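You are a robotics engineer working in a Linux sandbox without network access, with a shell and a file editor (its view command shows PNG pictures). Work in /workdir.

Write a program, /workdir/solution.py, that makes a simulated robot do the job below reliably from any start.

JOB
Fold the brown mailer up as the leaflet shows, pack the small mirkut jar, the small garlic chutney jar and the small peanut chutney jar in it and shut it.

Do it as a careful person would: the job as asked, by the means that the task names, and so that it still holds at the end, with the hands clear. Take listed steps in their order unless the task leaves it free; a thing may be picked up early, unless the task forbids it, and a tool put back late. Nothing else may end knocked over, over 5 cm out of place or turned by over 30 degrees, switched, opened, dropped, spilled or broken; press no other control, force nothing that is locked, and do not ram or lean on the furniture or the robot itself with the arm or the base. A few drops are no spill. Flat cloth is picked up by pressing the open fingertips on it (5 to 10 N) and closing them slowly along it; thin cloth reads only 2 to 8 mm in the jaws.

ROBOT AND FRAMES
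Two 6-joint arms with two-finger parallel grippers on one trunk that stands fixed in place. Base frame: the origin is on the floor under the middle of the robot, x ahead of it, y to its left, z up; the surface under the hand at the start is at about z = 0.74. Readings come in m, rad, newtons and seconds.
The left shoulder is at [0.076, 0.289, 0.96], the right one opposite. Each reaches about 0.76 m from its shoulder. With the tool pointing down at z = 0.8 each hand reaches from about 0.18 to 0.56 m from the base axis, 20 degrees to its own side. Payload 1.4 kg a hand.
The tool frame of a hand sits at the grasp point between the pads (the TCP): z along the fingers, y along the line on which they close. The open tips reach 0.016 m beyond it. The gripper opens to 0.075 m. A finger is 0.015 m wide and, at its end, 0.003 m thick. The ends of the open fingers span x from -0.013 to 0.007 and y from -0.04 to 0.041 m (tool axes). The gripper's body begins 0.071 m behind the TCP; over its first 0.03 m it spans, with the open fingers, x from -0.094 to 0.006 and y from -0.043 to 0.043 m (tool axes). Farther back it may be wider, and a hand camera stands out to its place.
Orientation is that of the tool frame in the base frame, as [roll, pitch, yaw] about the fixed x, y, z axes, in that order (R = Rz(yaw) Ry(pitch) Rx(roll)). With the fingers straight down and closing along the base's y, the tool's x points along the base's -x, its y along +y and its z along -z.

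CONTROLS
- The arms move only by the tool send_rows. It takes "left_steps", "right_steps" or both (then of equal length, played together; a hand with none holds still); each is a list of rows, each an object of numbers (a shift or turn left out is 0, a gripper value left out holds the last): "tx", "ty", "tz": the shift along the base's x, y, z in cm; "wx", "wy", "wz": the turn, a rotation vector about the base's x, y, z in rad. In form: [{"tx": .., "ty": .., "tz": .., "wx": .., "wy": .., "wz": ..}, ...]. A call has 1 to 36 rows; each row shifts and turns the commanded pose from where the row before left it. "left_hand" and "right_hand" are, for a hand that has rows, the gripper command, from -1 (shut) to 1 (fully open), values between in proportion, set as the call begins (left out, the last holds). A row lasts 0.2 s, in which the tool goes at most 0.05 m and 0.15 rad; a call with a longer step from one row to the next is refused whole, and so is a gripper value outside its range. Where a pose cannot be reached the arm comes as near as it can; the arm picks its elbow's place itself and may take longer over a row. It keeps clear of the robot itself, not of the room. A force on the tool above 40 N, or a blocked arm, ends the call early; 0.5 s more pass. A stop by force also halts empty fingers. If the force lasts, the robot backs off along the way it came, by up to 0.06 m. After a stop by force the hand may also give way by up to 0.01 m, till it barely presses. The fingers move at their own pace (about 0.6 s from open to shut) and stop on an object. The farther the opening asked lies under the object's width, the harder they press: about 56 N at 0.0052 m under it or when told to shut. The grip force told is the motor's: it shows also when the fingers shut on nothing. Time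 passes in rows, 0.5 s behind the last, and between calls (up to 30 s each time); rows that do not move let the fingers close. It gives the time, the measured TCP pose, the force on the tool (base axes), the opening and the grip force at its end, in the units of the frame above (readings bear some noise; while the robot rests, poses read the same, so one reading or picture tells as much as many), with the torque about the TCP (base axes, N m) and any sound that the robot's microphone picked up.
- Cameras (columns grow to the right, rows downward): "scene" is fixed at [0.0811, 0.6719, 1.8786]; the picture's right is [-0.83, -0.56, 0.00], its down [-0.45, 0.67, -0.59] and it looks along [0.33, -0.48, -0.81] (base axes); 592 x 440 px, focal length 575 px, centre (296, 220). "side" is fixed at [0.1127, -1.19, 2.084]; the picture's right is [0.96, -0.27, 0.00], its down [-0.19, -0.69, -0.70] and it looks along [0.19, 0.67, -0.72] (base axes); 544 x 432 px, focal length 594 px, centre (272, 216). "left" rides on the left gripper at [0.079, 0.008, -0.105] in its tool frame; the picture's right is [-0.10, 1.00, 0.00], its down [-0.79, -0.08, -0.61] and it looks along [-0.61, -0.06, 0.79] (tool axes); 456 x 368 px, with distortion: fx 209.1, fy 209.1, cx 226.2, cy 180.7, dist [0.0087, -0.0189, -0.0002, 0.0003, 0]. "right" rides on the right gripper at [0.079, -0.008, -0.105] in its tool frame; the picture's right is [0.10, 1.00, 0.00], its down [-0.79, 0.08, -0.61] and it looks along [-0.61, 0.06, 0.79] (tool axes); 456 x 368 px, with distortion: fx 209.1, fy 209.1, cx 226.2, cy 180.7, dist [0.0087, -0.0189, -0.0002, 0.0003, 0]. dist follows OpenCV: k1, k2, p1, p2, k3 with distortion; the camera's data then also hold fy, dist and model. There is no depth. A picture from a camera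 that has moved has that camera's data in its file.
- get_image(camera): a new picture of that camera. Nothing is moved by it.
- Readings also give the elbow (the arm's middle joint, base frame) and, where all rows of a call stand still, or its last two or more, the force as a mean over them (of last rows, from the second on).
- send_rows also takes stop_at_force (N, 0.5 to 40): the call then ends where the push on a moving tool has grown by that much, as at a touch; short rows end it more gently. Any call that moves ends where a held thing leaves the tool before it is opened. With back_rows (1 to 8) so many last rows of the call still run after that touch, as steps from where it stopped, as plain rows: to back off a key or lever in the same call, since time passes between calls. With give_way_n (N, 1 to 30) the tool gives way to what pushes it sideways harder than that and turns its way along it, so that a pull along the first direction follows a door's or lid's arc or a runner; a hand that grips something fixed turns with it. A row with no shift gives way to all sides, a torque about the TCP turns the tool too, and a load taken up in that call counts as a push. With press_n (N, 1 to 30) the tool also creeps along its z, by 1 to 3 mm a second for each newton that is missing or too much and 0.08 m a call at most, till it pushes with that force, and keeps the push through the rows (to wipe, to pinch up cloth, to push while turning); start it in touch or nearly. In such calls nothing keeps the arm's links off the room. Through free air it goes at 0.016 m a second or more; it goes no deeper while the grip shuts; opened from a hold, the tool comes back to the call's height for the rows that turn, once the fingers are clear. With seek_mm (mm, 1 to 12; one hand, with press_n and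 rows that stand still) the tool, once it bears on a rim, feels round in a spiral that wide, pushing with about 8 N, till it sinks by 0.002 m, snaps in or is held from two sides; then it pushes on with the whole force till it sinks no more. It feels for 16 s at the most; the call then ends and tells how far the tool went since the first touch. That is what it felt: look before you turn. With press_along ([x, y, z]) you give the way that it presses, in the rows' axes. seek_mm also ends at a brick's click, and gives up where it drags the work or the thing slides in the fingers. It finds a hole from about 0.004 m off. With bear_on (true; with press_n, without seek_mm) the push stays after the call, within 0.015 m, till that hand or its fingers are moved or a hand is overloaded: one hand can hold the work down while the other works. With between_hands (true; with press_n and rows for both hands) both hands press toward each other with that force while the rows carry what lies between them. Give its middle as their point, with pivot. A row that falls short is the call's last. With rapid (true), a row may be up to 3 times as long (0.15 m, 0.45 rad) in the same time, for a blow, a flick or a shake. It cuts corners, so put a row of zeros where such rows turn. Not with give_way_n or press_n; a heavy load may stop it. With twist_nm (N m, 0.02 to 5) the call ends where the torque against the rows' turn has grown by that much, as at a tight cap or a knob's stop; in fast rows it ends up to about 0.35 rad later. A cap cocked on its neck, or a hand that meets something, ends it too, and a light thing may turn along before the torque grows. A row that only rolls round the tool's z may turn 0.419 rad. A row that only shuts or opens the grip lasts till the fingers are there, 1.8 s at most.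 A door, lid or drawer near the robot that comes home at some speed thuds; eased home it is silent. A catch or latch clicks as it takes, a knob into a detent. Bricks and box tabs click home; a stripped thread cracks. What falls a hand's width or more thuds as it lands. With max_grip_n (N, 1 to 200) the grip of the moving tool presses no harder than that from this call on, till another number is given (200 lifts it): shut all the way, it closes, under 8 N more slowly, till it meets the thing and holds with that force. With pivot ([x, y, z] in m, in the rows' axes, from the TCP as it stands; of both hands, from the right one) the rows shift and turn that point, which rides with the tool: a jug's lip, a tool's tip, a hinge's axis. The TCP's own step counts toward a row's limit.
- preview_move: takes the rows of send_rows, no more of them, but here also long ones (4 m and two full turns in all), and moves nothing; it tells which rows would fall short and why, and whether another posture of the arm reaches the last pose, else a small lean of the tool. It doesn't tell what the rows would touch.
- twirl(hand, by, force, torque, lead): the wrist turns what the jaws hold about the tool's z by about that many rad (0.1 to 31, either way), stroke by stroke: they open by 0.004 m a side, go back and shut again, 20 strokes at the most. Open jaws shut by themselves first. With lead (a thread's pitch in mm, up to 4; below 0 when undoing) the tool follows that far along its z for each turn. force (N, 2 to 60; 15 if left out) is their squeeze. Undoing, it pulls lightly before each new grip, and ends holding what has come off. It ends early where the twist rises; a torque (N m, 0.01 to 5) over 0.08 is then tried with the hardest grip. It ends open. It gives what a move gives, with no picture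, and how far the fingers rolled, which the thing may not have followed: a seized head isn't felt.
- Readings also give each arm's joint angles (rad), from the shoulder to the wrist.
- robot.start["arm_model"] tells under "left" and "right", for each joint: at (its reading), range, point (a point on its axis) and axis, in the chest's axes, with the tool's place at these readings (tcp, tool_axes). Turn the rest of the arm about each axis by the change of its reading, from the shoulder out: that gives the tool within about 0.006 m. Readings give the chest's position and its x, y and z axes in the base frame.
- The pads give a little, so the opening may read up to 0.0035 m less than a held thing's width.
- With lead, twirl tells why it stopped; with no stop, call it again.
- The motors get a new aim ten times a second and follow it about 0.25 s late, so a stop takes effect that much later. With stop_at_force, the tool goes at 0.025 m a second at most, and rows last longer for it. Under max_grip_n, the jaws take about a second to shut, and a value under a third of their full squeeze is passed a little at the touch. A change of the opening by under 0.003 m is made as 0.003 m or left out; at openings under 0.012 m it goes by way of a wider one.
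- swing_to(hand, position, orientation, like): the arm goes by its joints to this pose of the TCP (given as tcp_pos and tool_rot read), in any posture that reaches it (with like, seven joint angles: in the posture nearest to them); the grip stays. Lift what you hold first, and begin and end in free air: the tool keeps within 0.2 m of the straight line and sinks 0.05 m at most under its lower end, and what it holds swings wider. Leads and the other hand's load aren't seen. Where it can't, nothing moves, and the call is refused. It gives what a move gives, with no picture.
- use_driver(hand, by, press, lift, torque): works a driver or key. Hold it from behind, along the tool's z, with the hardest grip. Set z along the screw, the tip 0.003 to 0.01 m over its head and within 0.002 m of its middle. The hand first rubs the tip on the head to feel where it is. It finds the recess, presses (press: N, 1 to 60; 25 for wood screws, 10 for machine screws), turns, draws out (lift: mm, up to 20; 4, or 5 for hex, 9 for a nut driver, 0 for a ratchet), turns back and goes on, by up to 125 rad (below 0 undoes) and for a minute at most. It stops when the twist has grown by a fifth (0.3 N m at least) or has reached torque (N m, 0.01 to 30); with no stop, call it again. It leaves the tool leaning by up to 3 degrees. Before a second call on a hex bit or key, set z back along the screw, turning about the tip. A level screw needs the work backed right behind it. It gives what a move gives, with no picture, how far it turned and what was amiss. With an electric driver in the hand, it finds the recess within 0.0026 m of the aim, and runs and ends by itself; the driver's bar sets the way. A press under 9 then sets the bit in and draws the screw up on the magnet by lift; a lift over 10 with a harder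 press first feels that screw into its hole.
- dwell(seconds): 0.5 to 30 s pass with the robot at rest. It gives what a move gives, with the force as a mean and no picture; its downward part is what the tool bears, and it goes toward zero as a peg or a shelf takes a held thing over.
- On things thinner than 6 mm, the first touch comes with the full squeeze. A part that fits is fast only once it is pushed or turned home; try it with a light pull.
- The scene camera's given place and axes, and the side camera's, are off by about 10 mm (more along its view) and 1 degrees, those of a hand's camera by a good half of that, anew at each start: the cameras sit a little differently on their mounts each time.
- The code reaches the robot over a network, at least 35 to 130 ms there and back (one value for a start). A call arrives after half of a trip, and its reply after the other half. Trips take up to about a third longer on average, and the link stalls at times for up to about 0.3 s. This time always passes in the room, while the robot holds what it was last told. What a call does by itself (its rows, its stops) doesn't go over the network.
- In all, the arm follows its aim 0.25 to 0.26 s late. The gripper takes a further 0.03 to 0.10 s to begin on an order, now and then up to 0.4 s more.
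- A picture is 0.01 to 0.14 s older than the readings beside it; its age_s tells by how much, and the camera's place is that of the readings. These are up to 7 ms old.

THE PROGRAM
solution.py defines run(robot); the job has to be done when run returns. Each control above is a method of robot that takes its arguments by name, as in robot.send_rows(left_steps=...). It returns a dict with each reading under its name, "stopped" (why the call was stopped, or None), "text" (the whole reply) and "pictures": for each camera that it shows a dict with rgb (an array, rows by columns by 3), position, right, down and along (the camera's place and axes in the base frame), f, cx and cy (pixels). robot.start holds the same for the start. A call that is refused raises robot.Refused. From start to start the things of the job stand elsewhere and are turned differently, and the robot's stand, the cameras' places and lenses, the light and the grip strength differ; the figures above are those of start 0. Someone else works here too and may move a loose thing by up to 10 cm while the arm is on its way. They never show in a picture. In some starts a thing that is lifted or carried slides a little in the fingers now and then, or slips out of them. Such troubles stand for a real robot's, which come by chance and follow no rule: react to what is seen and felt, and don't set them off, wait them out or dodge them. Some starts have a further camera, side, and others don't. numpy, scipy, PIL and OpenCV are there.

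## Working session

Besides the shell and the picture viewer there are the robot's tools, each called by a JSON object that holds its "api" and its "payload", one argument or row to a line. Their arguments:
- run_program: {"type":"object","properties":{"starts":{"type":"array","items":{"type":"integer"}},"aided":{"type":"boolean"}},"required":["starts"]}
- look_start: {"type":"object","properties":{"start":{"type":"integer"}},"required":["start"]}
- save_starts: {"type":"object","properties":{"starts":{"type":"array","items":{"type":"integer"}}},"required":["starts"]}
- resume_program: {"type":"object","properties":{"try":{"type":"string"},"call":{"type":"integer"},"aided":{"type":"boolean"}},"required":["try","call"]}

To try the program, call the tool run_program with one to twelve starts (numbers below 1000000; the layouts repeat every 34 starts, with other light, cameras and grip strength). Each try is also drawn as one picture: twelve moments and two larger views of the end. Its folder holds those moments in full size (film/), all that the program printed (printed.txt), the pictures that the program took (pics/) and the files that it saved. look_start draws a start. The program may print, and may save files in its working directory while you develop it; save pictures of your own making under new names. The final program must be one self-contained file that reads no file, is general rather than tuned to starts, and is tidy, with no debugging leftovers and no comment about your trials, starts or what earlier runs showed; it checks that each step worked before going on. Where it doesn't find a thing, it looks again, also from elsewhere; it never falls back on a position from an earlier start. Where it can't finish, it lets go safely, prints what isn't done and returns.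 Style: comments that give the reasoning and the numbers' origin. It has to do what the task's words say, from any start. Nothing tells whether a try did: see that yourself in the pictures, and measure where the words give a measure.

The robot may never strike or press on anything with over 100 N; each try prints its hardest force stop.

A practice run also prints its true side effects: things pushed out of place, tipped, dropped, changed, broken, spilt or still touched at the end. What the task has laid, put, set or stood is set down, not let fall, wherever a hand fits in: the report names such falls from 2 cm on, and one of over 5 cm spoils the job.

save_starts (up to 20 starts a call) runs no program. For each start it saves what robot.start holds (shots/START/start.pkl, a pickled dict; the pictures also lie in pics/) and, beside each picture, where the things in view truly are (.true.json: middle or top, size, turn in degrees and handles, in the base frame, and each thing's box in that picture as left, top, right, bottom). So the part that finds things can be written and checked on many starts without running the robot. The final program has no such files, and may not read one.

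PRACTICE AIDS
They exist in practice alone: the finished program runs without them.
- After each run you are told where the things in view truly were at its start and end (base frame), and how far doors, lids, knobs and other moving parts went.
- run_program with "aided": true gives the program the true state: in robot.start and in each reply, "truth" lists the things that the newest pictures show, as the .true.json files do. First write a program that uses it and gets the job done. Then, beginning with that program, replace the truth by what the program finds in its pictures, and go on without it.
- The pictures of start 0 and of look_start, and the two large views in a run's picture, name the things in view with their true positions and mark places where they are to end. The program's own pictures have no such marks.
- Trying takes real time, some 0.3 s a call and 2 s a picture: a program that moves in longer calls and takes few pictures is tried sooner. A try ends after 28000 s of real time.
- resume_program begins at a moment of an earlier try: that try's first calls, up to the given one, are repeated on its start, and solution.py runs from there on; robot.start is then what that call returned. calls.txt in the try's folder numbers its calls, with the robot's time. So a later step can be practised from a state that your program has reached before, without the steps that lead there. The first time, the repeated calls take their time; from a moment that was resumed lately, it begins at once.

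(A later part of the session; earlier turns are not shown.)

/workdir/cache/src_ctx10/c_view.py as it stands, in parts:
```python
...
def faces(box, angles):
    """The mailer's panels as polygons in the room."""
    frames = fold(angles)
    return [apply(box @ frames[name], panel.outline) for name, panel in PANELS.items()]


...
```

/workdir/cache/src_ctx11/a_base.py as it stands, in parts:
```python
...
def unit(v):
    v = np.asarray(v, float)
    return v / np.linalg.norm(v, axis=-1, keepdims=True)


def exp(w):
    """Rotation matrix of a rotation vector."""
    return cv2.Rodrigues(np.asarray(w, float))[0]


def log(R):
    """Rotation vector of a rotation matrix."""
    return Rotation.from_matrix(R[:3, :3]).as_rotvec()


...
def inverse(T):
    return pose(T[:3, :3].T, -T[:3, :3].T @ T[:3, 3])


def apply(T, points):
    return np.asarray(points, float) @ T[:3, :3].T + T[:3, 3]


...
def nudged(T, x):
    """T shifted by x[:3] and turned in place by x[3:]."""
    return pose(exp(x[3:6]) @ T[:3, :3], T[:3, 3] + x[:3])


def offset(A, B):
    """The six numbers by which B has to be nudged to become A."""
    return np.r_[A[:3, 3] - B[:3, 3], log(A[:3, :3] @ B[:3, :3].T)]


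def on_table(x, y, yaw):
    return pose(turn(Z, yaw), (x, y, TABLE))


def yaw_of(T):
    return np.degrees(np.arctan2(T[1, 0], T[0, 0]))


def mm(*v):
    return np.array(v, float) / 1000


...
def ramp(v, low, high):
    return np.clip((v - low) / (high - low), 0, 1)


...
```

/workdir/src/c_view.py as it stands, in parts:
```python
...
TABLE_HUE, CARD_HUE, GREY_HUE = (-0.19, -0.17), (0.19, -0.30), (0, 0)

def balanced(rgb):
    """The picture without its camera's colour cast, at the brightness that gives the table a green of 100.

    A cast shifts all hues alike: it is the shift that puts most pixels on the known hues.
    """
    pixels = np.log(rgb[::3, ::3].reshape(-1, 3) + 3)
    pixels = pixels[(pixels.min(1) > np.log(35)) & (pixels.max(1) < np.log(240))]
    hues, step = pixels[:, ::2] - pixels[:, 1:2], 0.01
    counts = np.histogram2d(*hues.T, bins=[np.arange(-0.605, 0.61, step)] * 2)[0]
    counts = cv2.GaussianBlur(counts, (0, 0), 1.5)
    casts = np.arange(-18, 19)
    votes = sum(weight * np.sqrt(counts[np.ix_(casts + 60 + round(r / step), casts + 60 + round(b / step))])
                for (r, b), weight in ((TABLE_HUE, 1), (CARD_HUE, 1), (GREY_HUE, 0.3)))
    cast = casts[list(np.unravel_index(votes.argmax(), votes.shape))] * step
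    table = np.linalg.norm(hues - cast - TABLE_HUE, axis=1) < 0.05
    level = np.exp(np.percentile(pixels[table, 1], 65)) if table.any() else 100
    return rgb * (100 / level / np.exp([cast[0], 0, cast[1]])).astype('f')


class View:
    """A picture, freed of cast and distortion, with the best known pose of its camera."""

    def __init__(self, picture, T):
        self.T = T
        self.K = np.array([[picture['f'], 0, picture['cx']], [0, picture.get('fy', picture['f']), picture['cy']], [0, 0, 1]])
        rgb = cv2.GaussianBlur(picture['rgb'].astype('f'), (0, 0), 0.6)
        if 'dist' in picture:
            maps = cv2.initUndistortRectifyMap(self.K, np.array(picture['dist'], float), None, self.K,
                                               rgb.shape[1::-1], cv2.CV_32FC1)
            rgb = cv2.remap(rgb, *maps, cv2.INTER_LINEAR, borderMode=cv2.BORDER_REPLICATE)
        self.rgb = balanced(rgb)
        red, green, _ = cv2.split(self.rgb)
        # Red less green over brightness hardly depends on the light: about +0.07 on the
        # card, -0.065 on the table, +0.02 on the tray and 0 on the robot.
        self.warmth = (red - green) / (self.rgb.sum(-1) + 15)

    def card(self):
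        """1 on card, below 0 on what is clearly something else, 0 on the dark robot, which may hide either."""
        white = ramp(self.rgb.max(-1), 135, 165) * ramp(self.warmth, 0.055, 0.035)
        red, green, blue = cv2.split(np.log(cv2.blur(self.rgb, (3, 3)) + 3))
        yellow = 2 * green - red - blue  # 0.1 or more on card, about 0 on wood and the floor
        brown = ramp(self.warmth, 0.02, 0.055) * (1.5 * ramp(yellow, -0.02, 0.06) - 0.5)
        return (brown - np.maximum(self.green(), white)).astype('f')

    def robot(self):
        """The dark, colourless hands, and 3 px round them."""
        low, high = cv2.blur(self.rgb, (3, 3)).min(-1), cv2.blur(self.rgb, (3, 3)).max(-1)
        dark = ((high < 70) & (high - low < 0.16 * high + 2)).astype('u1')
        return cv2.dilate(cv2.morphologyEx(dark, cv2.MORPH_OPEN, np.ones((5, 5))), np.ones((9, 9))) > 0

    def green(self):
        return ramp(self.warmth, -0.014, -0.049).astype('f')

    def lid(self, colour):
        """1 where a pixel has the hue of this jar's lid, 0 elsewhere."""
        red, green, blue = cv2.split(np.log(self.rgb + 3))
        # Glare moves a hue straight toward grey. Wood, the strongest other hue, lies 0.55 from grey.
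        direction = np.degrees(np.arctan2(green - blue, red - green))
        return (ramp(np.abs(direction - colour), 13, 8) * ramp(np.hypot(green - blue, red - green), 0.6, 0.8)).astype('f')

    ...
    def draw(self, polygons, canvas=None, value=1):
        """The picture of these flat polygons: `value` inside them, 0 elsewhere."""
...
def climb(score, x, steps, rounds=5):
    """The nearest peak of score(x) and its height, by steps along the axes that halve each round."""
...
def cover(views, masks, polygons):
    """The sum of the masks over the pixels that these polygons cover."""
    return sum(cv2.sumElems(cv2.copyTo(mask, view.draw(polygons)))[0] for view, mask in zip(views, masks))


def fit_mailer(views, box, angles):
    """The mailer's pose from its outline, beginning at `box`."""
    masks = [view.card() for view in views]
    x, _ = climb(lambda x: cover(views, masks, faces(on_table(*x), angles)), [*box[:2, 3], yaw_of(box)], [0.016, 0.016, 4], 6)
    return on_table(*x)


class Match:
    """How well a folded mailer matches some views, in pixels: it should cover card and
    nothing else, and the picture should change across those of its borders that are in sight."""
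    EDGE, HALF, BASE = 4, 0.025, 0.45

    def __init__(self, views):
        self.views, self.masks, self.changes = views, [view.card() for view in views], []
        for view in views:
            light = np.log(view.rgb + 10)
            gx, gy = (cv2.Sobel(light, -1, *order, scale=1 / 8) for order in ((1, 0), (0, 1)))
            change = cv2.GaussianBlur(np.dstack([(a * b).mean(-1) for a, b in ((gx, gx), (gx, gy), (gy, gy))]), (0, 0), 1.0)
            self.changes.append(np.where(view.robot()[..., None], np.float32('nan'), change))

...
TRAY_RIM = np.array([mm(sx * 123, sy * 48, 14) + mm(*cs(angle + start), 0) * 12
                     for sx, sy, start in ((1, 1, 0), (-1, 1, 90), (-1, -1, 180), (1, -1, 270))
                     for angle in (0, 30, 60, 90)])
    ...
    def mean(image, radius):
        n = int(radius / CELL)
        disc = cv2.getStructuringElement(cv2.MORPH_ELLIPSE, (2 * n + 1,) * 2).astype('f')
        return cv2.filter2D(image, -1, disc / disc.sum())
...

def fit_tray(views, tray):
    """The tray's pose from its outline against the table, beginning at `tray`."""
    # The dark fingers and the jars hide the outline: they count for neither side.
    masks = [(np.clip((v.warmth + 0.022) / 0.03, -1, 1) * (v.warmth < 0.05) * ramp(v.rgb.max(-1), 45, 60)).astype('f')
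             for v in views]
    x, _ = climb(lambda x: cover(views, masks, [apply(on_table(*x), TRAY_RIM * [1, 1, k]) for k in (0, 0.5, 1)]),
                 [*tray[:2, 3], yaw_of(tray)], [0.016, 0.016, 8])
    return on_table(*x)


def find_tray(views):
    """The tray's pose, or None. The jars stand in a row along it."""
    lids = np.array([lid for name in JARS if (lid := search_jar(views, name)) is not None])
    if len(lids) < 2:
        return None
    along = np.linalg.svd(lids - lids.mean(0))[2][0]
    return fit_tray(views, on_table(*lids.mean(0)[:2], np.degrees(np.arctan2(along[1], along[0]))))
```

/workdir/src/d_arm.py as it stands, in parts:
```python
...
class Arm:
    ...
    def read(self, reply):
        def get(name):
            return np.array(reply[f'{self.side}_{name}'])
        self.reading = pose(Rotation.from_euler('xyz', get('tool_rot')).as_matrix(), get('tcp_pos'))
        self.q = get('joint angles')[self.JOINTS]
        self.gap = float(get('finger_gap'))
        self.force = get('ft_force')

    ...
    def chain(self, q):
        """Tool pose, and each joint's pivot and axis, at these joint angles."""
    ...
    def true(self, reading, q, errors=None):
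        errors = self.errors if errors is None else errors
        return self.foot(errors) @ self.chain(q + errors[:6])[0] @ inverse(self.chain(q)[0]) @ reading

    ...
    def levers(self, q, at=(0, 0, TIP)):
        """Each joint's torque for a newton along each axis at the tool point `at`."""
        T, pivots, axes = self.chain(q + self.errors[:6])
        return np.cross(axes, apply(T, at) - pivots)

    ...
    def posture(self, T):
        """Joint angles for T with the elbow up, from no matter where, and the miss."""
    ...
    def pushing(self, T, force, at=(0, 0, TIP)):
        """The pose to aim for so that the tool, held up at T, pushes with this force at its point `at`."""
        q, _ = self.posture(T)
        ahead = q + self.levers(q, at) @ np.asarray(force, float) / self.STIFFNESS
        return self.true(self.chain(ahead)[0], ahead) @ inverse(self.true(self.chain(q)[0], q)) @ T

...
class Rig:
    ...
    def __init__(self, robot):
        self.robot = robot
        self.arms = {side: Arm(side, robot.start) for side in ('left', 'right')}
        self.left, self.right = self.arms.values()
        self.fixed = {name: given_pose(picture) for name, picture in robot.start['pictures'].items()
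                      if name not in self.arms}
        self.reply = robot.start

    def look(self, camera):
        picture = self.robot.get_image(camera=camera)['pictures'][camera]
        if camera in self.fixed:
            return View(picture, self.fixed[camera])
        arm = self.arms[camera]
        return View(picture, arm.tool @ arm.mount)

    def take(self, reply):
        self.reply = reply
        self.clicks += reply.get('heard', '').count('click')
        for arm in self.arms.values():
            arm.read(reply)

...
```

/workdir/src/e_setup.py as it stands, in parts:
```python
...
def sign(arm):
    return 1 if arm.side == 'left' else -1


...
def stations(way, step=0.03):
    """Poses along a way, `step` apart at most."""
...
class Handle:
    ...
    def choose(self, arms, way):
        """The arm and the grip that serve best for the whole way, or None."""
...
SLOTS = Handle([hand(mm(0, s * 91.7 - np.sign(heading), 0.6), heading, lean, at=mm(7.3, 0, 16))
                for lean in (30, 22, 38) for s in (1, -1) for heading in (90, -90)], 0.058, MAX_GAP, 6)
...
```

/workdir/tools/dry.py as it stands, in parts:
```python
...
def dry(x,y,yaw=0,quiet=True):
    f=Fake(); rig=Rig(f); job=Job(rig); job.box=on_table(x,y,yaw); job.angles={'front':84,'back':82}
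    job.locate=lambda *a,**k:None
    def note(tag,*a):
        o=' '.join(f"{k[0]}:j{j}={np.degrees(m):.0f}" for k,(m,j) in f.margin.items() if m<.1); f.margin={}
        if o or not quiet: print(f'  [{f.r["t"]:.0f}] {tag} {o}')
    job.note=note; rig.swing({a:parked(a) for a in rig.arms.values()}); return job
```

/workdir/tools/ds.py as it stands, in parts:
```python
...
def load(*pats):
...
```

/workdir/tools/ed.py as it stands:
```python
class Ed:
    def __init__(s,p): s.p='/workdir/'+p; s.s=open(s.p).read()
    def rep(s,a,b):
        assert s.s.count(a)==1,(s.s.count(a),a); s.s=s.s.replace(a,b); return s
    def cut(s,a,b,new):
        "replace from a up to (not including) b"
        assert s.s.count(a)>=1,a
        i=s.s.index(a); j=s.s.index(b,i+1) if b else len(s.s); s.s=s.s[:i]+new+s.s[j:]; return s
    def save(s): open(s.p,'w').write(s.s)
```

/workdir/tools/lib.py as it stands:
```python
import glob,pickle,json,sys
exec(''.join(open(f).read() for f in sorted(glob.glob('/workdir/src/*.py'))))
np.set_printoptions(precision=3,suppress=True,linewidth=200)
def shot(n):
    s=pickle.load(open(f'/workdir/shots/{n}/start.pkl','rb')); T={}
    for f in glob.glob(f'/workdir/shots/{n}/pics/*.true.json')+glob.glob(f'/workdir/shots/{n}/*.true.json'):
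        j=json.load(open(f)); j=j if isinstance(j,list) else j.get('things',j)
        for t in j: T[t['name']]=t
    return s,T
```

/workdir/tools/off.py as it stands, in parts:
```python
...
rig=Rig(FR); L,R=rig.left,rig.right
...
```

View /workdir/v/s.png

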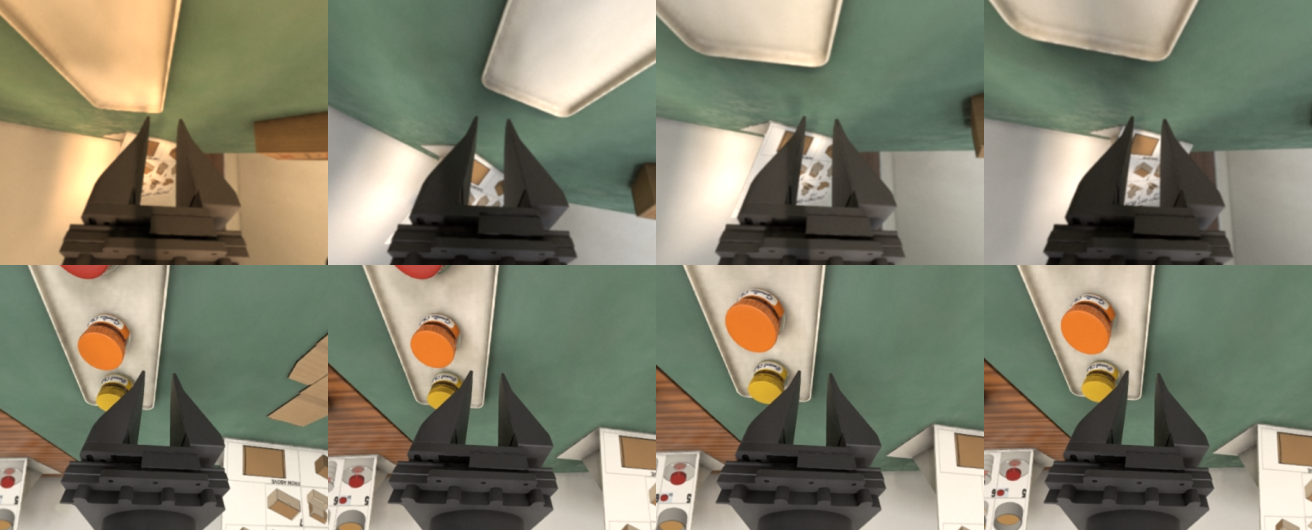

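```bash
cd /workdir; cat > /tmp/t.py <<'E'
exec(open('/workdir/tools/ds.py').read())
def cast(rgb):
    pixels = np.log(rgb[::3, ::3].reshape(-1, 3) + 3)
    pixels = pixels[(pixels.min(1) > np.log(35)) & (pixels.max(1) < np.log(240))]
    hues, step = pixels[:, ::2] - pixels[:, 1:2], 0.01
    counts = np.histogram2d(*hues.T, bins=[np.arange(-0.605, 0.61, step)] * 2)[0]
    counts = cv2.GaussianBlur(counts, (0, 0), 1.5)
    casts = np.arange(-18, 19)
    votes = sum(weight * np.sqrt(counts[np.ix_(casts + 60 + round(r / step), casts + 60 + round(b / step))])
                for (r, b), weight in ((TABLE_HUE, 1), (CARD_HUE, 1), (GREY_HUE, 0.3)))
    c=casts[list(np.unravel_index(votes.argmax(), votes.shape))]
    table = np.linalg.norm(hues - c*step - TABLE_HUE, axis=1) < 0.05
    return (*c, np.exp(np.percentile(pixels[table, 1], 65)) if table.any() else 0)
for run in sorted(glob.glob('/workdir/runs/07[35]*')):
    for cam in('left','right'):
        C=np.array([cast(cv2.GaussianBlur(pickle.load(open(f,'rb'))[0]['rgb'].astype('f'),(0,0),.6)) for f in sorted(glob.glob(run+f'/look_*{cam}*'))])
        if len(C): print(run[-11:],cam,len(C),*[np.percentile(C[:,k],[0,10,50,90,100]).round() for k in range(3)])
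p,T,seen,g=pickle.load(open(sorted(glob.glob('/workdir/runs/075_start47/look_*'))[-3],'rb')); print(seen['jar tray'])
E
python3 /tmp/t.py
```

```text
073_start35 left 57 [-7. -6. -6. -5. -5.] [3. 3. 3. 4. 4.] [ 98. 105. 112. 118. 131.]
073_start35 right 47 [-5. -4. -4. -3. -3.] [2. 3. 3. 3. 4.] [119. 124. 133. 142. 145.]
073_start37 left 44 [3. 4. 4. 5. 5.] [-3. -3. -3. -2. -2.] [ 96.  99. 107. 115. 119.]
073_start37 right 57 [-3. -3. -2. -2. -1.] [1. 1. 2. 2. 3.] [ 82.  90.  97. 104. 116.]
073_start44 left 42 [2. 3. 4. 4. 5.] [-8. -7. -7. -6. -6.] [ 80.  83.  91. 105. 123.]
073_start44 right 44 [4. 5. 6. 6. 7.] [-8. -8. -7. -5. -5.] [ 77.  90.  99. 106. 111.]
073_start47 left 18 [0. 0. 1. 1. 1.] [-5. -5. -5. -4. -4.] [ 84.  86.  97. 105. 106.]
073_start47 right 18 [3. 4. 4. 5. 5.] [-7. -7. -7. -6. -6.] [ 97.  98. 106. 110. 112.]
075_start35 left 41 [-6. -6. -6. 17. 17.] [ 3.  3.  3. 12. 12.] [101. 104. 111. 143. 152.]
075_start35 right 47 [-5. -4. -4. -4. -3.] [2. 3. 3. 3. 4.] [119. 123. 132. 139. 150.]
075_start44 left 40 [-11.   2.   4.   4.   5.] [-7. -7. -7. -6. 14.] [  0.  82.  89. 101. 111.]
075_start44 right 58 [-11.   5.   6.   6.   7.] [-9. -8. -7. -5. 17.] [  0.  87. 100. 107. 109.]
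075_start47 left 8 [0. 0. 0. 1. 1.] [-5. -5. -5. -5. -4.] [ 87.  88.  93. 101. 103.]
075_start47 right 13 [3. 3. 4. 5. 5.] [-7. -7. -7. -6. -6.] [ 91.  98. 102. 110. 115.]
075_start51 left 24 [-1. -1. -1.  0.  0.] [-6. -6. -6. -5. -5.] [ 92.  97. 100. 106. 109.]
075_start51 right 22 [-2. -2. -1. -1. -1.] [-5. -5. -5. -4. -3.] [ 96.  98. 106. 112. 123.]
{'name': 'jar tray', 'centre': [0.373, -0.281, 0.747], 'size': [0.27, 0.12, 0.014], 'yaw': -13.0, 'tilt': 0, 'foot_top_z': [0.74, 0.754]}
```

```bash
cd /workdir; ls runs/075_start47/film; python3 - <<'E'
import cv2,glob
f=sorted(glob.glob('/workdir/runs/075_start47/film/*'))
im=cv2.imread('/workdir/runs/075_start47/film.png'); print(im.shape); cv2.imwrite('/workdir/v/s.png',im[600:])
E
```

```text
00_0s.png
01_7s.png
02_22s.png
03_34s.png
04_49s.png
05_62s.png
06_68s.png
07_79s.png
08_89s.png
09_100s.png
10_112s.png
11_119s.png
(1000, 1280, 3)
```

View /workdir/v/s.png

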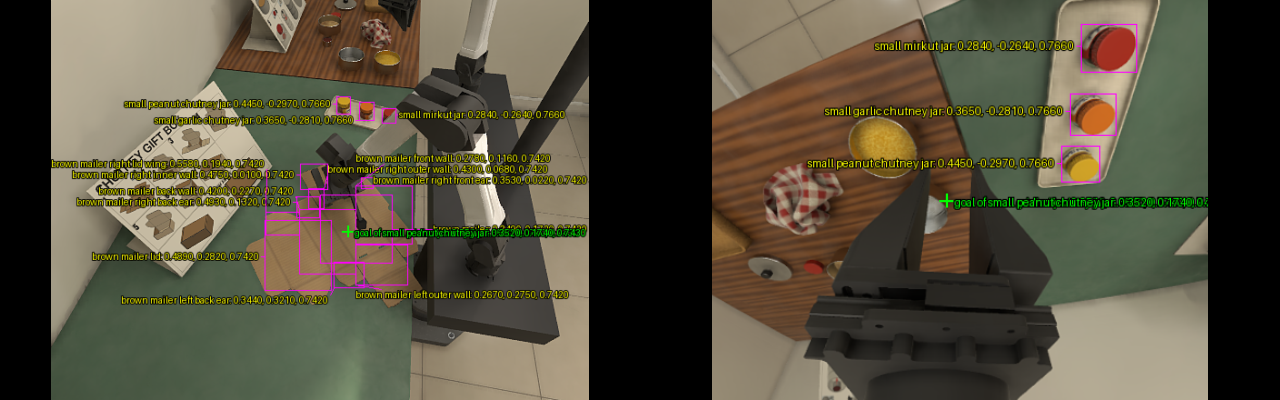

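```bash
cd /workdir; cat > /tmp/t.py <<'E'
exec(open('/workdir/tools/dry.py').read())
job=dry(.4,.1,0); l=job.rig.left; print(np.degrees(l.limits).T)
way=[on_table(.368,.212,62),on_table(.35,.12,4)]
arm,grip=SLOTS.choose(job.rig.arms.values(),way); print(arm.side,[i for i,g in enumerate(SLOTS.grips) if g is grip])
for T in stations(way):
    q,m=arm.posture(T@grip); Tt,pv,ax=arm.chain(q); J=np.vstack([np.cross(ax,Tt[:3,3]-pv).T,ax.T]); F=np.linalg.inv(J.T)[:3]
    print(round(yaw_of(T)),np.degrees(q),'N per Nm',np.linalg.norm(F,axis=0))
E
python3 /tmp/t.py
```

```text
[[-148.   -88.    20.1  -88.     2.  -118. ]
 [ 173.   118.   175.    88.   178.   118. ]]
left [3]
62 [ 17.4  33.1 120.5  -3.1  84.7  -9.2] N per Nm [2.8 4.  4.8 4.1 1.4 2.4]
56 [ 19.8  33.1 120.3  -2.6  82.7 -12.8] N per Nm [2.8 4.  4.8 4.2 1.3 2.4]
49 [ 22.1  33.2 120.   -1.9  80.7 -16.4] N per Nm [2.7 3.9 4.8 4.2 1.3 2.4]
43 [ 24.4  33.3 119.7  -1.   78.8 -20.1] N per Nm [2.7 3.9 4.9 4.2 1.3 2.5]
36 [ 26.7  33.4 119.3   0.1  76.9 -23.8] N per Nm [2.7 3.9 4.9 4.2 1.3 2.5]
30 [ 29.   33.6 118.8   1.3  75.  -27.7] N per Nm [2.7 3.9 4.9 4.2 1.2 2.5]
23 [ 31.2  33.8 118.2   2.8  73.1 -31.7] N per Nm [2.7 3.9 4.9 4.2 1.2 2.6]
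17 [ 33.3  34.  117.6   4.5  71.3 -35.8] N per Nm [2.7 3.9 4.9 4.2 1.1 2.6]
10 [ 35.4  34.3 116.9   6.4  69.6 -40.1] N per Nm [2.7 3.9 5.  4.2 1.  2.7]
4 [ 37.4  34.6 116.1   8.5  68.  -44.5] N per Nm [2.7 3.9 5.  4.3 1.  2.7]
```

```bash
cd /workdir; cat > /tmp/t.py <<'E'
exec(open('/workdir/tools/lib.py').read())
o=[]
for n in range(34):
    try: s,T=shot(n)
    except Exception as e: continue
    J=np.array([T[f'small {k} jar']['centre'] for k in('mirkut','garlic chutney','peanut chutney')]); c=J.mean(0); d=J[np.argmax(np.linalg.norm(J-c,axis=1))]-c
    yaw=(np.degrees(np.arctan2(d[1],d[0]))+90)%180-90; tr=on_table(*c[:2],yaw); R=apply(tr,TRAY_RIM); m=T['brown mailer']
    o.append(f"{n}:({c[0]*100:.0f},{c[1]*100:.0f},{yaw:.0f}) ymax{R[:,1].max()*100:.0f}")
print(' | '.join(o)); print({k:(v['centre'],v.get('size')) for k,v in T.items() if 'mailer' not in k})
E
python3 /tmp/t.py; cat tools/off.py | head -30
```

```text
0:(56,-18,-82) ymax-4 | 1:(61,-28,20) ymax-18 | 2:(48,-26,-54) ymax-12 | 3:(56,-12,-20) ymax-2 | 4:(44,-19,5) ymax-12 | 5:(50,-24,-34) ymax-12 | 6:(59,-25,15) ymax-16 | 7:(47,-12,-25) ymax-1 | 8:(48,-29,-29) ymax-18 | 9:(55,-21,-85) ymax-8 | 10:(68,-24,44) ymax-11 | 11:(43,-18,-79) ymax-4 | 12:(56,-22,80) ymax-8 | 13:(34,-18,-13) ymax-10 | 14:(41,-23,-87) ymax-9 | 15:(58,-16,-76) ymax-1 | 16:(42,-31,-10) ymax-23 | 17:(66,-25,-1) ymax-19 | 18:(41,-16,-26) ymax-5 | 19:(52,-33,-5) ymax-26 | 20:(44,-25,15) ymax-16 | 21:(34,-35,84) ymax-21 | 22:(58,-30,1) ymax-24 | 23:(55,-13,-85) ymax1 | 24:(58,-25,9) ymax-17 | 25:(54,-32,-37) ymax-20 | 26:(51,-30,-87) ymax-16 | 27:(50,-26,-62) ymax-12 | 28:(56,-13,-59) ymax1 | 29:(55,-18,-53) ymax-4 | 30:(53,-14,-24) ymax-4 | 31:(53,-12,-21) ymax-2 | 32:(42,-16,76) ymax-2 | 33:(43,-24,64) ymax-9
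{'small mirkut jar': ([0.396, -0.31, 0.766], [0.047, 0.047, 0.044]), 'small garlic chutney jar': ([0.433, -0.237, 0.766], [0.047, 0.047, 0.044]), 'small peanut chutney jar': ([0.469, -0.163, 0.766], [0.047, 0.047, 0.044]), 'jar tray': ([0.433, -0.237, 0.747], [0.27, 0.12, 0.014])}
exec(open('/workdir/tools/lib.py').read()); exec(open('/workdir/tools/dbg.py').read())
class FR: start=shot(0)[0]
rig=Rig(FR); L,R=rig.left,rig.right
BOXES=[on_table(*b) for b in((.39,.12,0),(.43,.12,0),(.39,.18,0))]
def chk(tag,gl=0,gr=0,fl=None,fr=None,**P):
    o=tag+': '
    for b in BOXES:
        C=[];C0=[]
        for k,T in P.items():
            a=L if k=='l' else R; f=fl if k=='l' else fr; W=b@T if f is None else a.pushing(b@T,f); q,m=a.posture(W); mg=np.minimum(q-a.limits[:,0],a.limits[:,1]-q); 
            o+=f"{k}:"+(f"MISS{m*1e3:.0f}" if m>1e-3 else f"j{mg.argmin()+1}={np.degrees(mg.min()):.0f}")+' '; C.append(cloud(a,W,gl if k=='l' else gr,q)); C0.append(cloud(a,b@T,gl if k=='l' else gr,a.posture(b@T)[0]))
        dk=min(map(deck,C))
        if dk<.02: o+=f'DECK{dk*1e3:.0f} '
        if len(C)==2: o+=f"d{clear(*C)*1e3:.0f}/{clear(*C0)*1e3:.0f} "
        o+='| '
    print(o,'low',[int(apply(T,_B)[:,2].min()*1e3) for T in P.values()])
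def h(p,*a,**k): return hand(mm(*p),*a,**k)
def _fill(p):
    o=(p.outline[:,:2]*1e3).astype('f'); lo,hi=o.min(0),o.max(0)
    g=[(x,y) for x in np.arange(lo[0],hi[0],5) for y in np.arange(lo[1],hi[1],5) if cv2.pointPolygonTest(o,(float(x),float(y)),False)>=0]
    g+=[tuple(a+(b-a)*t) for a,b in zip(o,np.roll(o,-1,0)) for t in np.linspace(0,1,max(2,int(np.linalg.norm(b-a)/4)))]
    return np.array([mm(x,y,1.5) for x,y in g])
FILL={n:_fill(p) for n,p in PANELS.items()}; ABBR={v:k for k,v in LONG.items()}; ABBR['bottom']='base'
_chk=chk
def chk(tag,gl=0,gr=0,fl=None,fr=None,A=None,near=10,**P):
    _chk(tag,gl,gr,fl,fr,**P)
    if A is None: return
    fr_=fold({LONG[k]:v for k,v in A.items()}); b=BOXES[0]; o=''
    for k,T in P.items():
        a=L if k=='l' else R; C=apply(inverse(b),cloud(a,b@T,gl if k=='l' else gr,a.posture(b@T)[0])); nb,nf=len(_B),2*len(_F)
```

```bash
cd /workdir; rm -rf cache/src_ctx12; cp -r src cache/src_ctx12; cat > /tmp/e.py <<'E'
exec(open('/workdir/tools/ed.py').read())
e=Ed('src/c_view.py')
e.cut('def balanced(rgb):','class View:','''def hues_of(rgb):
    """The hues of a picture's well-exposed pixels, and their green."""
    pixels = np.log(rgb[::3, ::3].reshape(-1, 3) + 3)
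    pixels = pixels[(pixels.min(1) > np.log(35)) & (pixels.max(1) < np.log(240))]
    return pixels[:, ::2] - pixels[:, 1:2], np.exp(pixels[:, 1])


def colour_cast(picture):
    """A camera's cast shifts all hues alike: it is the shift that puts most pixels on the known hues."""
    hues, step = hues_of(cv2.GaussianBlur(picture['rgb'].astype('f'), (0, 0), 0.6))[0], 0.01
    counts = cv2.GaussianBlur(np.histogram2d(*hues.T, bins=[np.arange(-0.605, 0.61, step)] * 2)[0], (0, 0), 1.5)
    casts = np.arange(-18, 19)
    votes = sum(weight * np.sqrt(counts[np.ix_(casts + 60 + round(r / step), casts + 60 + round(b / step))])
                for (r, b), weight in ((TABLE_HUE, 1), (CARD_HUE, 1), (GREY_HUE, 0.3)))
    return casts[list(np.unravel_index(votes.argmax(), votes.shape))] * step


def balanced(rgb, cast):
    """The picture without the cast, at the brightness that gives the table a green of 100."""
    hues, greens = hues_of(rgb)
    table = np.linalg.norm(hues - cast - TABLE_HUE, axis=1) < 0.05
    level = np.percentile(greens[table], 65) if table.sum() > 100 else 100
    return rgb * (100 / level / np.exp([cast[0], 0, cast[1]])).astype('f')


''')
e.rep('def __init__(self, picture, T):','def __init__(self, picture, T, cast):').rep('self.rgb = balanced(rgb)','self.rgb = balanced(rgb, cast)')
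e.rep('''    def lid(self, colour):''','''    def tray(self):
        """1 on the pale tray, -1 on the table, 0 on the dark fingers and the jars, which may hide either."""
        pale = ramp(self.rgb.min(-1), 70, 95) * ramp(self.warmth, 0.06, 0.04)
        return (pale * (1 - self.green()) - self.green() * ramp(self.rgb.max(-1), 40, 55)).astype('f')

    def lid(self, colour):''')
e.cut('def fit_mailer(views, box, angles):','class Match:','''def fit_outline(score, guesses):
    """The pose on the table with the highest score, sought round some guesses."""
    # Someone may have moved the thing by 0.1 m.
    shifts = [(x, y, 0) for x in np.linspace(-0.1, 0.1, 7) for y in np.linspace(-0.1, 0.1, 7)]
    guesses = [np.r_[T[:2, 3], yaw_of(T)] for T in guesses]
    starts = guesses, [x + shift for x in guesses[::max(1, len(guesses) - 1)] for shift in shifts]

    def value(x):
        return score(on_table(*x))
    return on_table(*max((climb(value, max(xs, key=value), [0.016, 0.016, 6], 6) for xs in starts), key=lambda r: r[1])[0])


def fit_mailer(views, guesses, angles):
    """The mailer's pose from its outline."""
    masks, panels = [view.card() for view in views], faces(np.eye(4), angles)
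    return fit_outline(lambda T: cover(views, masks, [apply(T, panel) for panel in panels]), guesses)


''')
e.cut('def fit_tray(views, tray):','def find_tray(views):','''def fit_tray(views, guesses):
    """The tray's pose, or None: something pale of its size, with table round it."""
    masks = [view.tray() for view in views]
    margin = TRAY_RIM + np.sign(TRAY_RIM) * mm(20, 20, 0)

    def score(T, masks=masks):
        inside, around = ([apply(T, rim * [1, 1, k]) for k in (0, 0.5, 1)] for rim in (TRAY_RIM, margin))
        return 2 * cover(views, masks, inside) - cover(views, masks, around)
    tray = fit_outline(score, guesses)
    # Jars and fingers hide up to half of it.
    area = sum(view.draw([apply(tray, margin)]).sum() for view in views)
    return tray if score(tray) > 0.35 * area > 0 else None


''')
e.rep("return fit_tray(views, on_table(*lids.mean(0)[:2], np.degrees(np.arctan2(along[1], along[0]))))","return fit_tray(views, [on_table(*lids.mean(0)[:2], np.degrees(np.arctan2(along[1], along[0])))])")
e.save()
e=Ed('src/d_arm.py')
e.cut("        picture = self.robot.get_image(camera=camera)['pictures'][camera]","    def take(self, reply):",'''        picture = self.robot.get_image(camera=camera)['pictures'][camera]
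        casts = self.casts.setdefault(camera, [])
        if len(casts) < 5:  # the first pictures show much of the table and the card
            casts.append(colour_cast(picture))
        T = self.fixed[camera] if camera in self.fixed else self.arms[camera].tool @ self.arms[camera].mount
        return View(picture, T, np.median(casts, 0))

''')
e.rep("        self.reply = robot.start\n","        self.reply = robot.start\n        self.casts = {}\n")
e.cut("        ahead = q + self.levers(q, at) @ np.asarray(force, float) / self.STIFFNESS","        return self.true(self.chain(ahead)[0]",'''        lead = self.levers(q, at) @ np.asarray(force, float) / self.STIFFNESS
        # An arm that trails its command by about 0.17 m counts as blocked.
        ahead = q + lead * 0.155 / max(0.155, np.linalg.norm(offset(self.chain(q + lead)[0], self.chain(q)[0])[:3]))
''')
e.save()
e=Ed('tools/lib.py')
e.rep("def shot(n):",'''_VI=View.__init__
View.__init__=lambda s,p,T,cast=None:_VI(s,p,T,colour_cast(p) if cast is None else cast)
def looks(run):
    "(file, view, seen, gauge) with the camera's true cast"
    C={}
    for f in sorted(glob.glob(f'/workdir/runs/{run}/look_*')):
        p,T,seen,g=pickle.load(open(f,'rb')); c=C.setdefault(f.split('_')[-1],[])
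        if len(c)<5: c.append(colour_cast(p))
        yield f,(lambda p=p,T=T,c=np.median(c,0):View(p,T,c)),T,seen,g
def shot(n):''').save()
E
python3 /tmp/e.py; cat > /tmp/t.py <<'E'
exec(open('/workdir/tools/lib.py').read())
import time
np.set_printoptions(precision=0)
rng=np.random.default_rng(0)
for run in sorted(glob.glob('/workdir/runs/07[35]*')):
    o=[];prev=None
    for f,V,T,seen,g in looks(run.split('/')[-1]):
        if 'right' not in f or 'jar tray' not in seen: continue
        t=seen['jar tray']; tr=g@on_table(*t['centre'][:2],t['yaw'])
        if (g==np.eye(4)).all(): continue
        d=unit(apply(inverse(T),tr[:3,3]))
        if d[2]<.72 or d[1]>.25: continue
        t0=time.time(); r=fit_tray([V()],[nudged(tr,np.r_[rng.uniform(-.07,.07,2),0,0,0,rng.uniform(-.15,.15)])]); 
        if r is None: o.append(f[-13:-10]+':None'); continue
        e=offset(r,tr); e=np.r_[e[:3]@tr[:3,:2]*1e3,(np.degrees(e[5])+90)%180-90]
        o.append('ok' if abs(e).max()<5 else f[-13:-10]+':'+str(e).replace('.',''))
    print(run[-11:],' '.join(o),round(time.time()-t0,2))
E
python3 /tmp/t.py
```

```text
073_start35 ok ok ok 019:[-35   0   0] 020:[-47   0  -0] 071:[-6 -1  1] ok 076:[22  1  1] 079:[-12  -1   0] ok 0.09
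073_start37 ok ok ok 019:[-24   1  -0] 020:[50  2  1] 021:[15 -0  0] 022:[-37   1   0] 023:[52  3  1] 024:[47  0 -0] 025:[15  0 -0] 026:[33  2  0] 080:[-9  1 -0] ok 084:[-52   2  -0] 085:[11  1 -0] 088:[-42   1  -0] 089:[22  1 -0] 102:[-5  2  1] 103:[8 2 1] 0.09
073_start44 017:[-10   1  -1] ok 019:[82 -1 -1] 020:[85 -1 -2] 075:[-5  4 -0] ok 079:[-6  4  0] 080:[6 3 0] ok ok 0.11
073_start47 ok 017:[ 5 -3  1] 018:[22  4 -0] 019:[27  2  0] 020:[69  3  0] 0.11
075_start35 ok ok ok 019:[-66   2  -0] 020:[28 -0  0] ok 069:[-34  -3  -1] ok 073:[-20  -4   0] 074:[56 -4 -1] 089:[ 6 -2  1] ok 0.1
075_start44 ok ok 019:[68 -5 -3] 020:[-46   4  -2] ok ok ok 076:[6 3 0] ok 080:[16  3  1] 093:[71  1 -2] 0.09
075_start47 ok 017:[ 6 -2  2] ok 019:[62  1 -1] 020:[57  5  1] 021:[28  3  1] 022:[47  3  0] 0.09
075_start51 017:[-10  -5   2] ok 019:[71 -6 -1] 020:[13 -1 -1] 0.13
```

```bash
cd /workdir; cat > /tmp/e.py <<'E'
exec(open('/workdir/tools/ed.py').read())
e=Ed('src/c_view.py')
e.cut('def fit_outline(score, guesses):','def fit_mailer(','''def fit_outline(score, guesses):
    """The pose on the table with the highest score, sought round some guesses."""
    def value(x):
        return score(on_table(*x))

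    def best(starts):
        return climb(value, max(starts, key=value), [0.016, 0.016, 6], 6)
    guesses = [np.r_[T[:2, 3], yaw_of(T)] for T in guesses]
    near = best(guesses)
    # Someone may have moved the thing by 0.1 m; that has to fit clearly better.
    far = best([near[0] + (x, y, 0) for x in np.linspace(-0.1, 0.1, 7) for y in np.linspace(-0.1, 0.1, 7)])
    return on_table(*(far if far[1] > near[1] + 0.05 * abs(near[1]) else near)[0])


''').save()
E
python3 /tmp/e.py; sed -i 's/rng.uniform(-.07,.07,2)/rng.uniform(-A,A,2)/; s/^rng=/A=float(sys.argv[1]); rng=/' /tmp/t.py; python3 /tmp/t.py .004;  python3 /tmp/t.py .07 | grep -o None | wc -l
```

```text
073_start35 ok ok ok 019:[-11   1  -0] 020:[ 7 -0  0] 071:[-6 -1  1] ok 076:[-10   1   0] ok ok 0.08
073_start37 ok ok ok ok 020:[ 5  0 -0] 021:[7 0 1] ok ok 024:[11  1  1] 025:[ 9  1 -0] 026:[12  1 -0] 080:[10  2 -0] ok ok 085:[-9  1  0] ok 089:[ 5  1 -0] 102:[6 2 0] ok 0.07
073_start44 017:[-7 -1 -0] ok 019:[13 -2 -2] ok 075:[-6  4 -0] ok ok ok 083:[-5  4 -0] ok 0.1
073_start47 ok 017:[ 6 -3  1] 018:[1 6 0] 019:[16  2  1] ok 0.07
075_start35 ok 017:[ 1  6 -2] ok 019:[-16   1  -0] 020:[-10   0  -1] 065:[ 6 -3 -1] ok 070:[11 -2 -2] 073:[-30  -3   0] ok ok 090:[ 5 -0  0] 0.08
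075_start44 017:[-6 -0  0] ok ok 020:[ 9  2 -2] ok 072:[-5  4  1] ok 076:[ 6  2 -0] ok ok ok 0.11
075_start47 ok 017:[ 7 -1  0] 018:[3 5 1] 019:[15  3  1] 020:[26  3  1] 021:[8 2 1] ok 0.07
075_start51 ok ok 019:[13 -5 -1] 020:[49 -2 -1] 0.08
0
```

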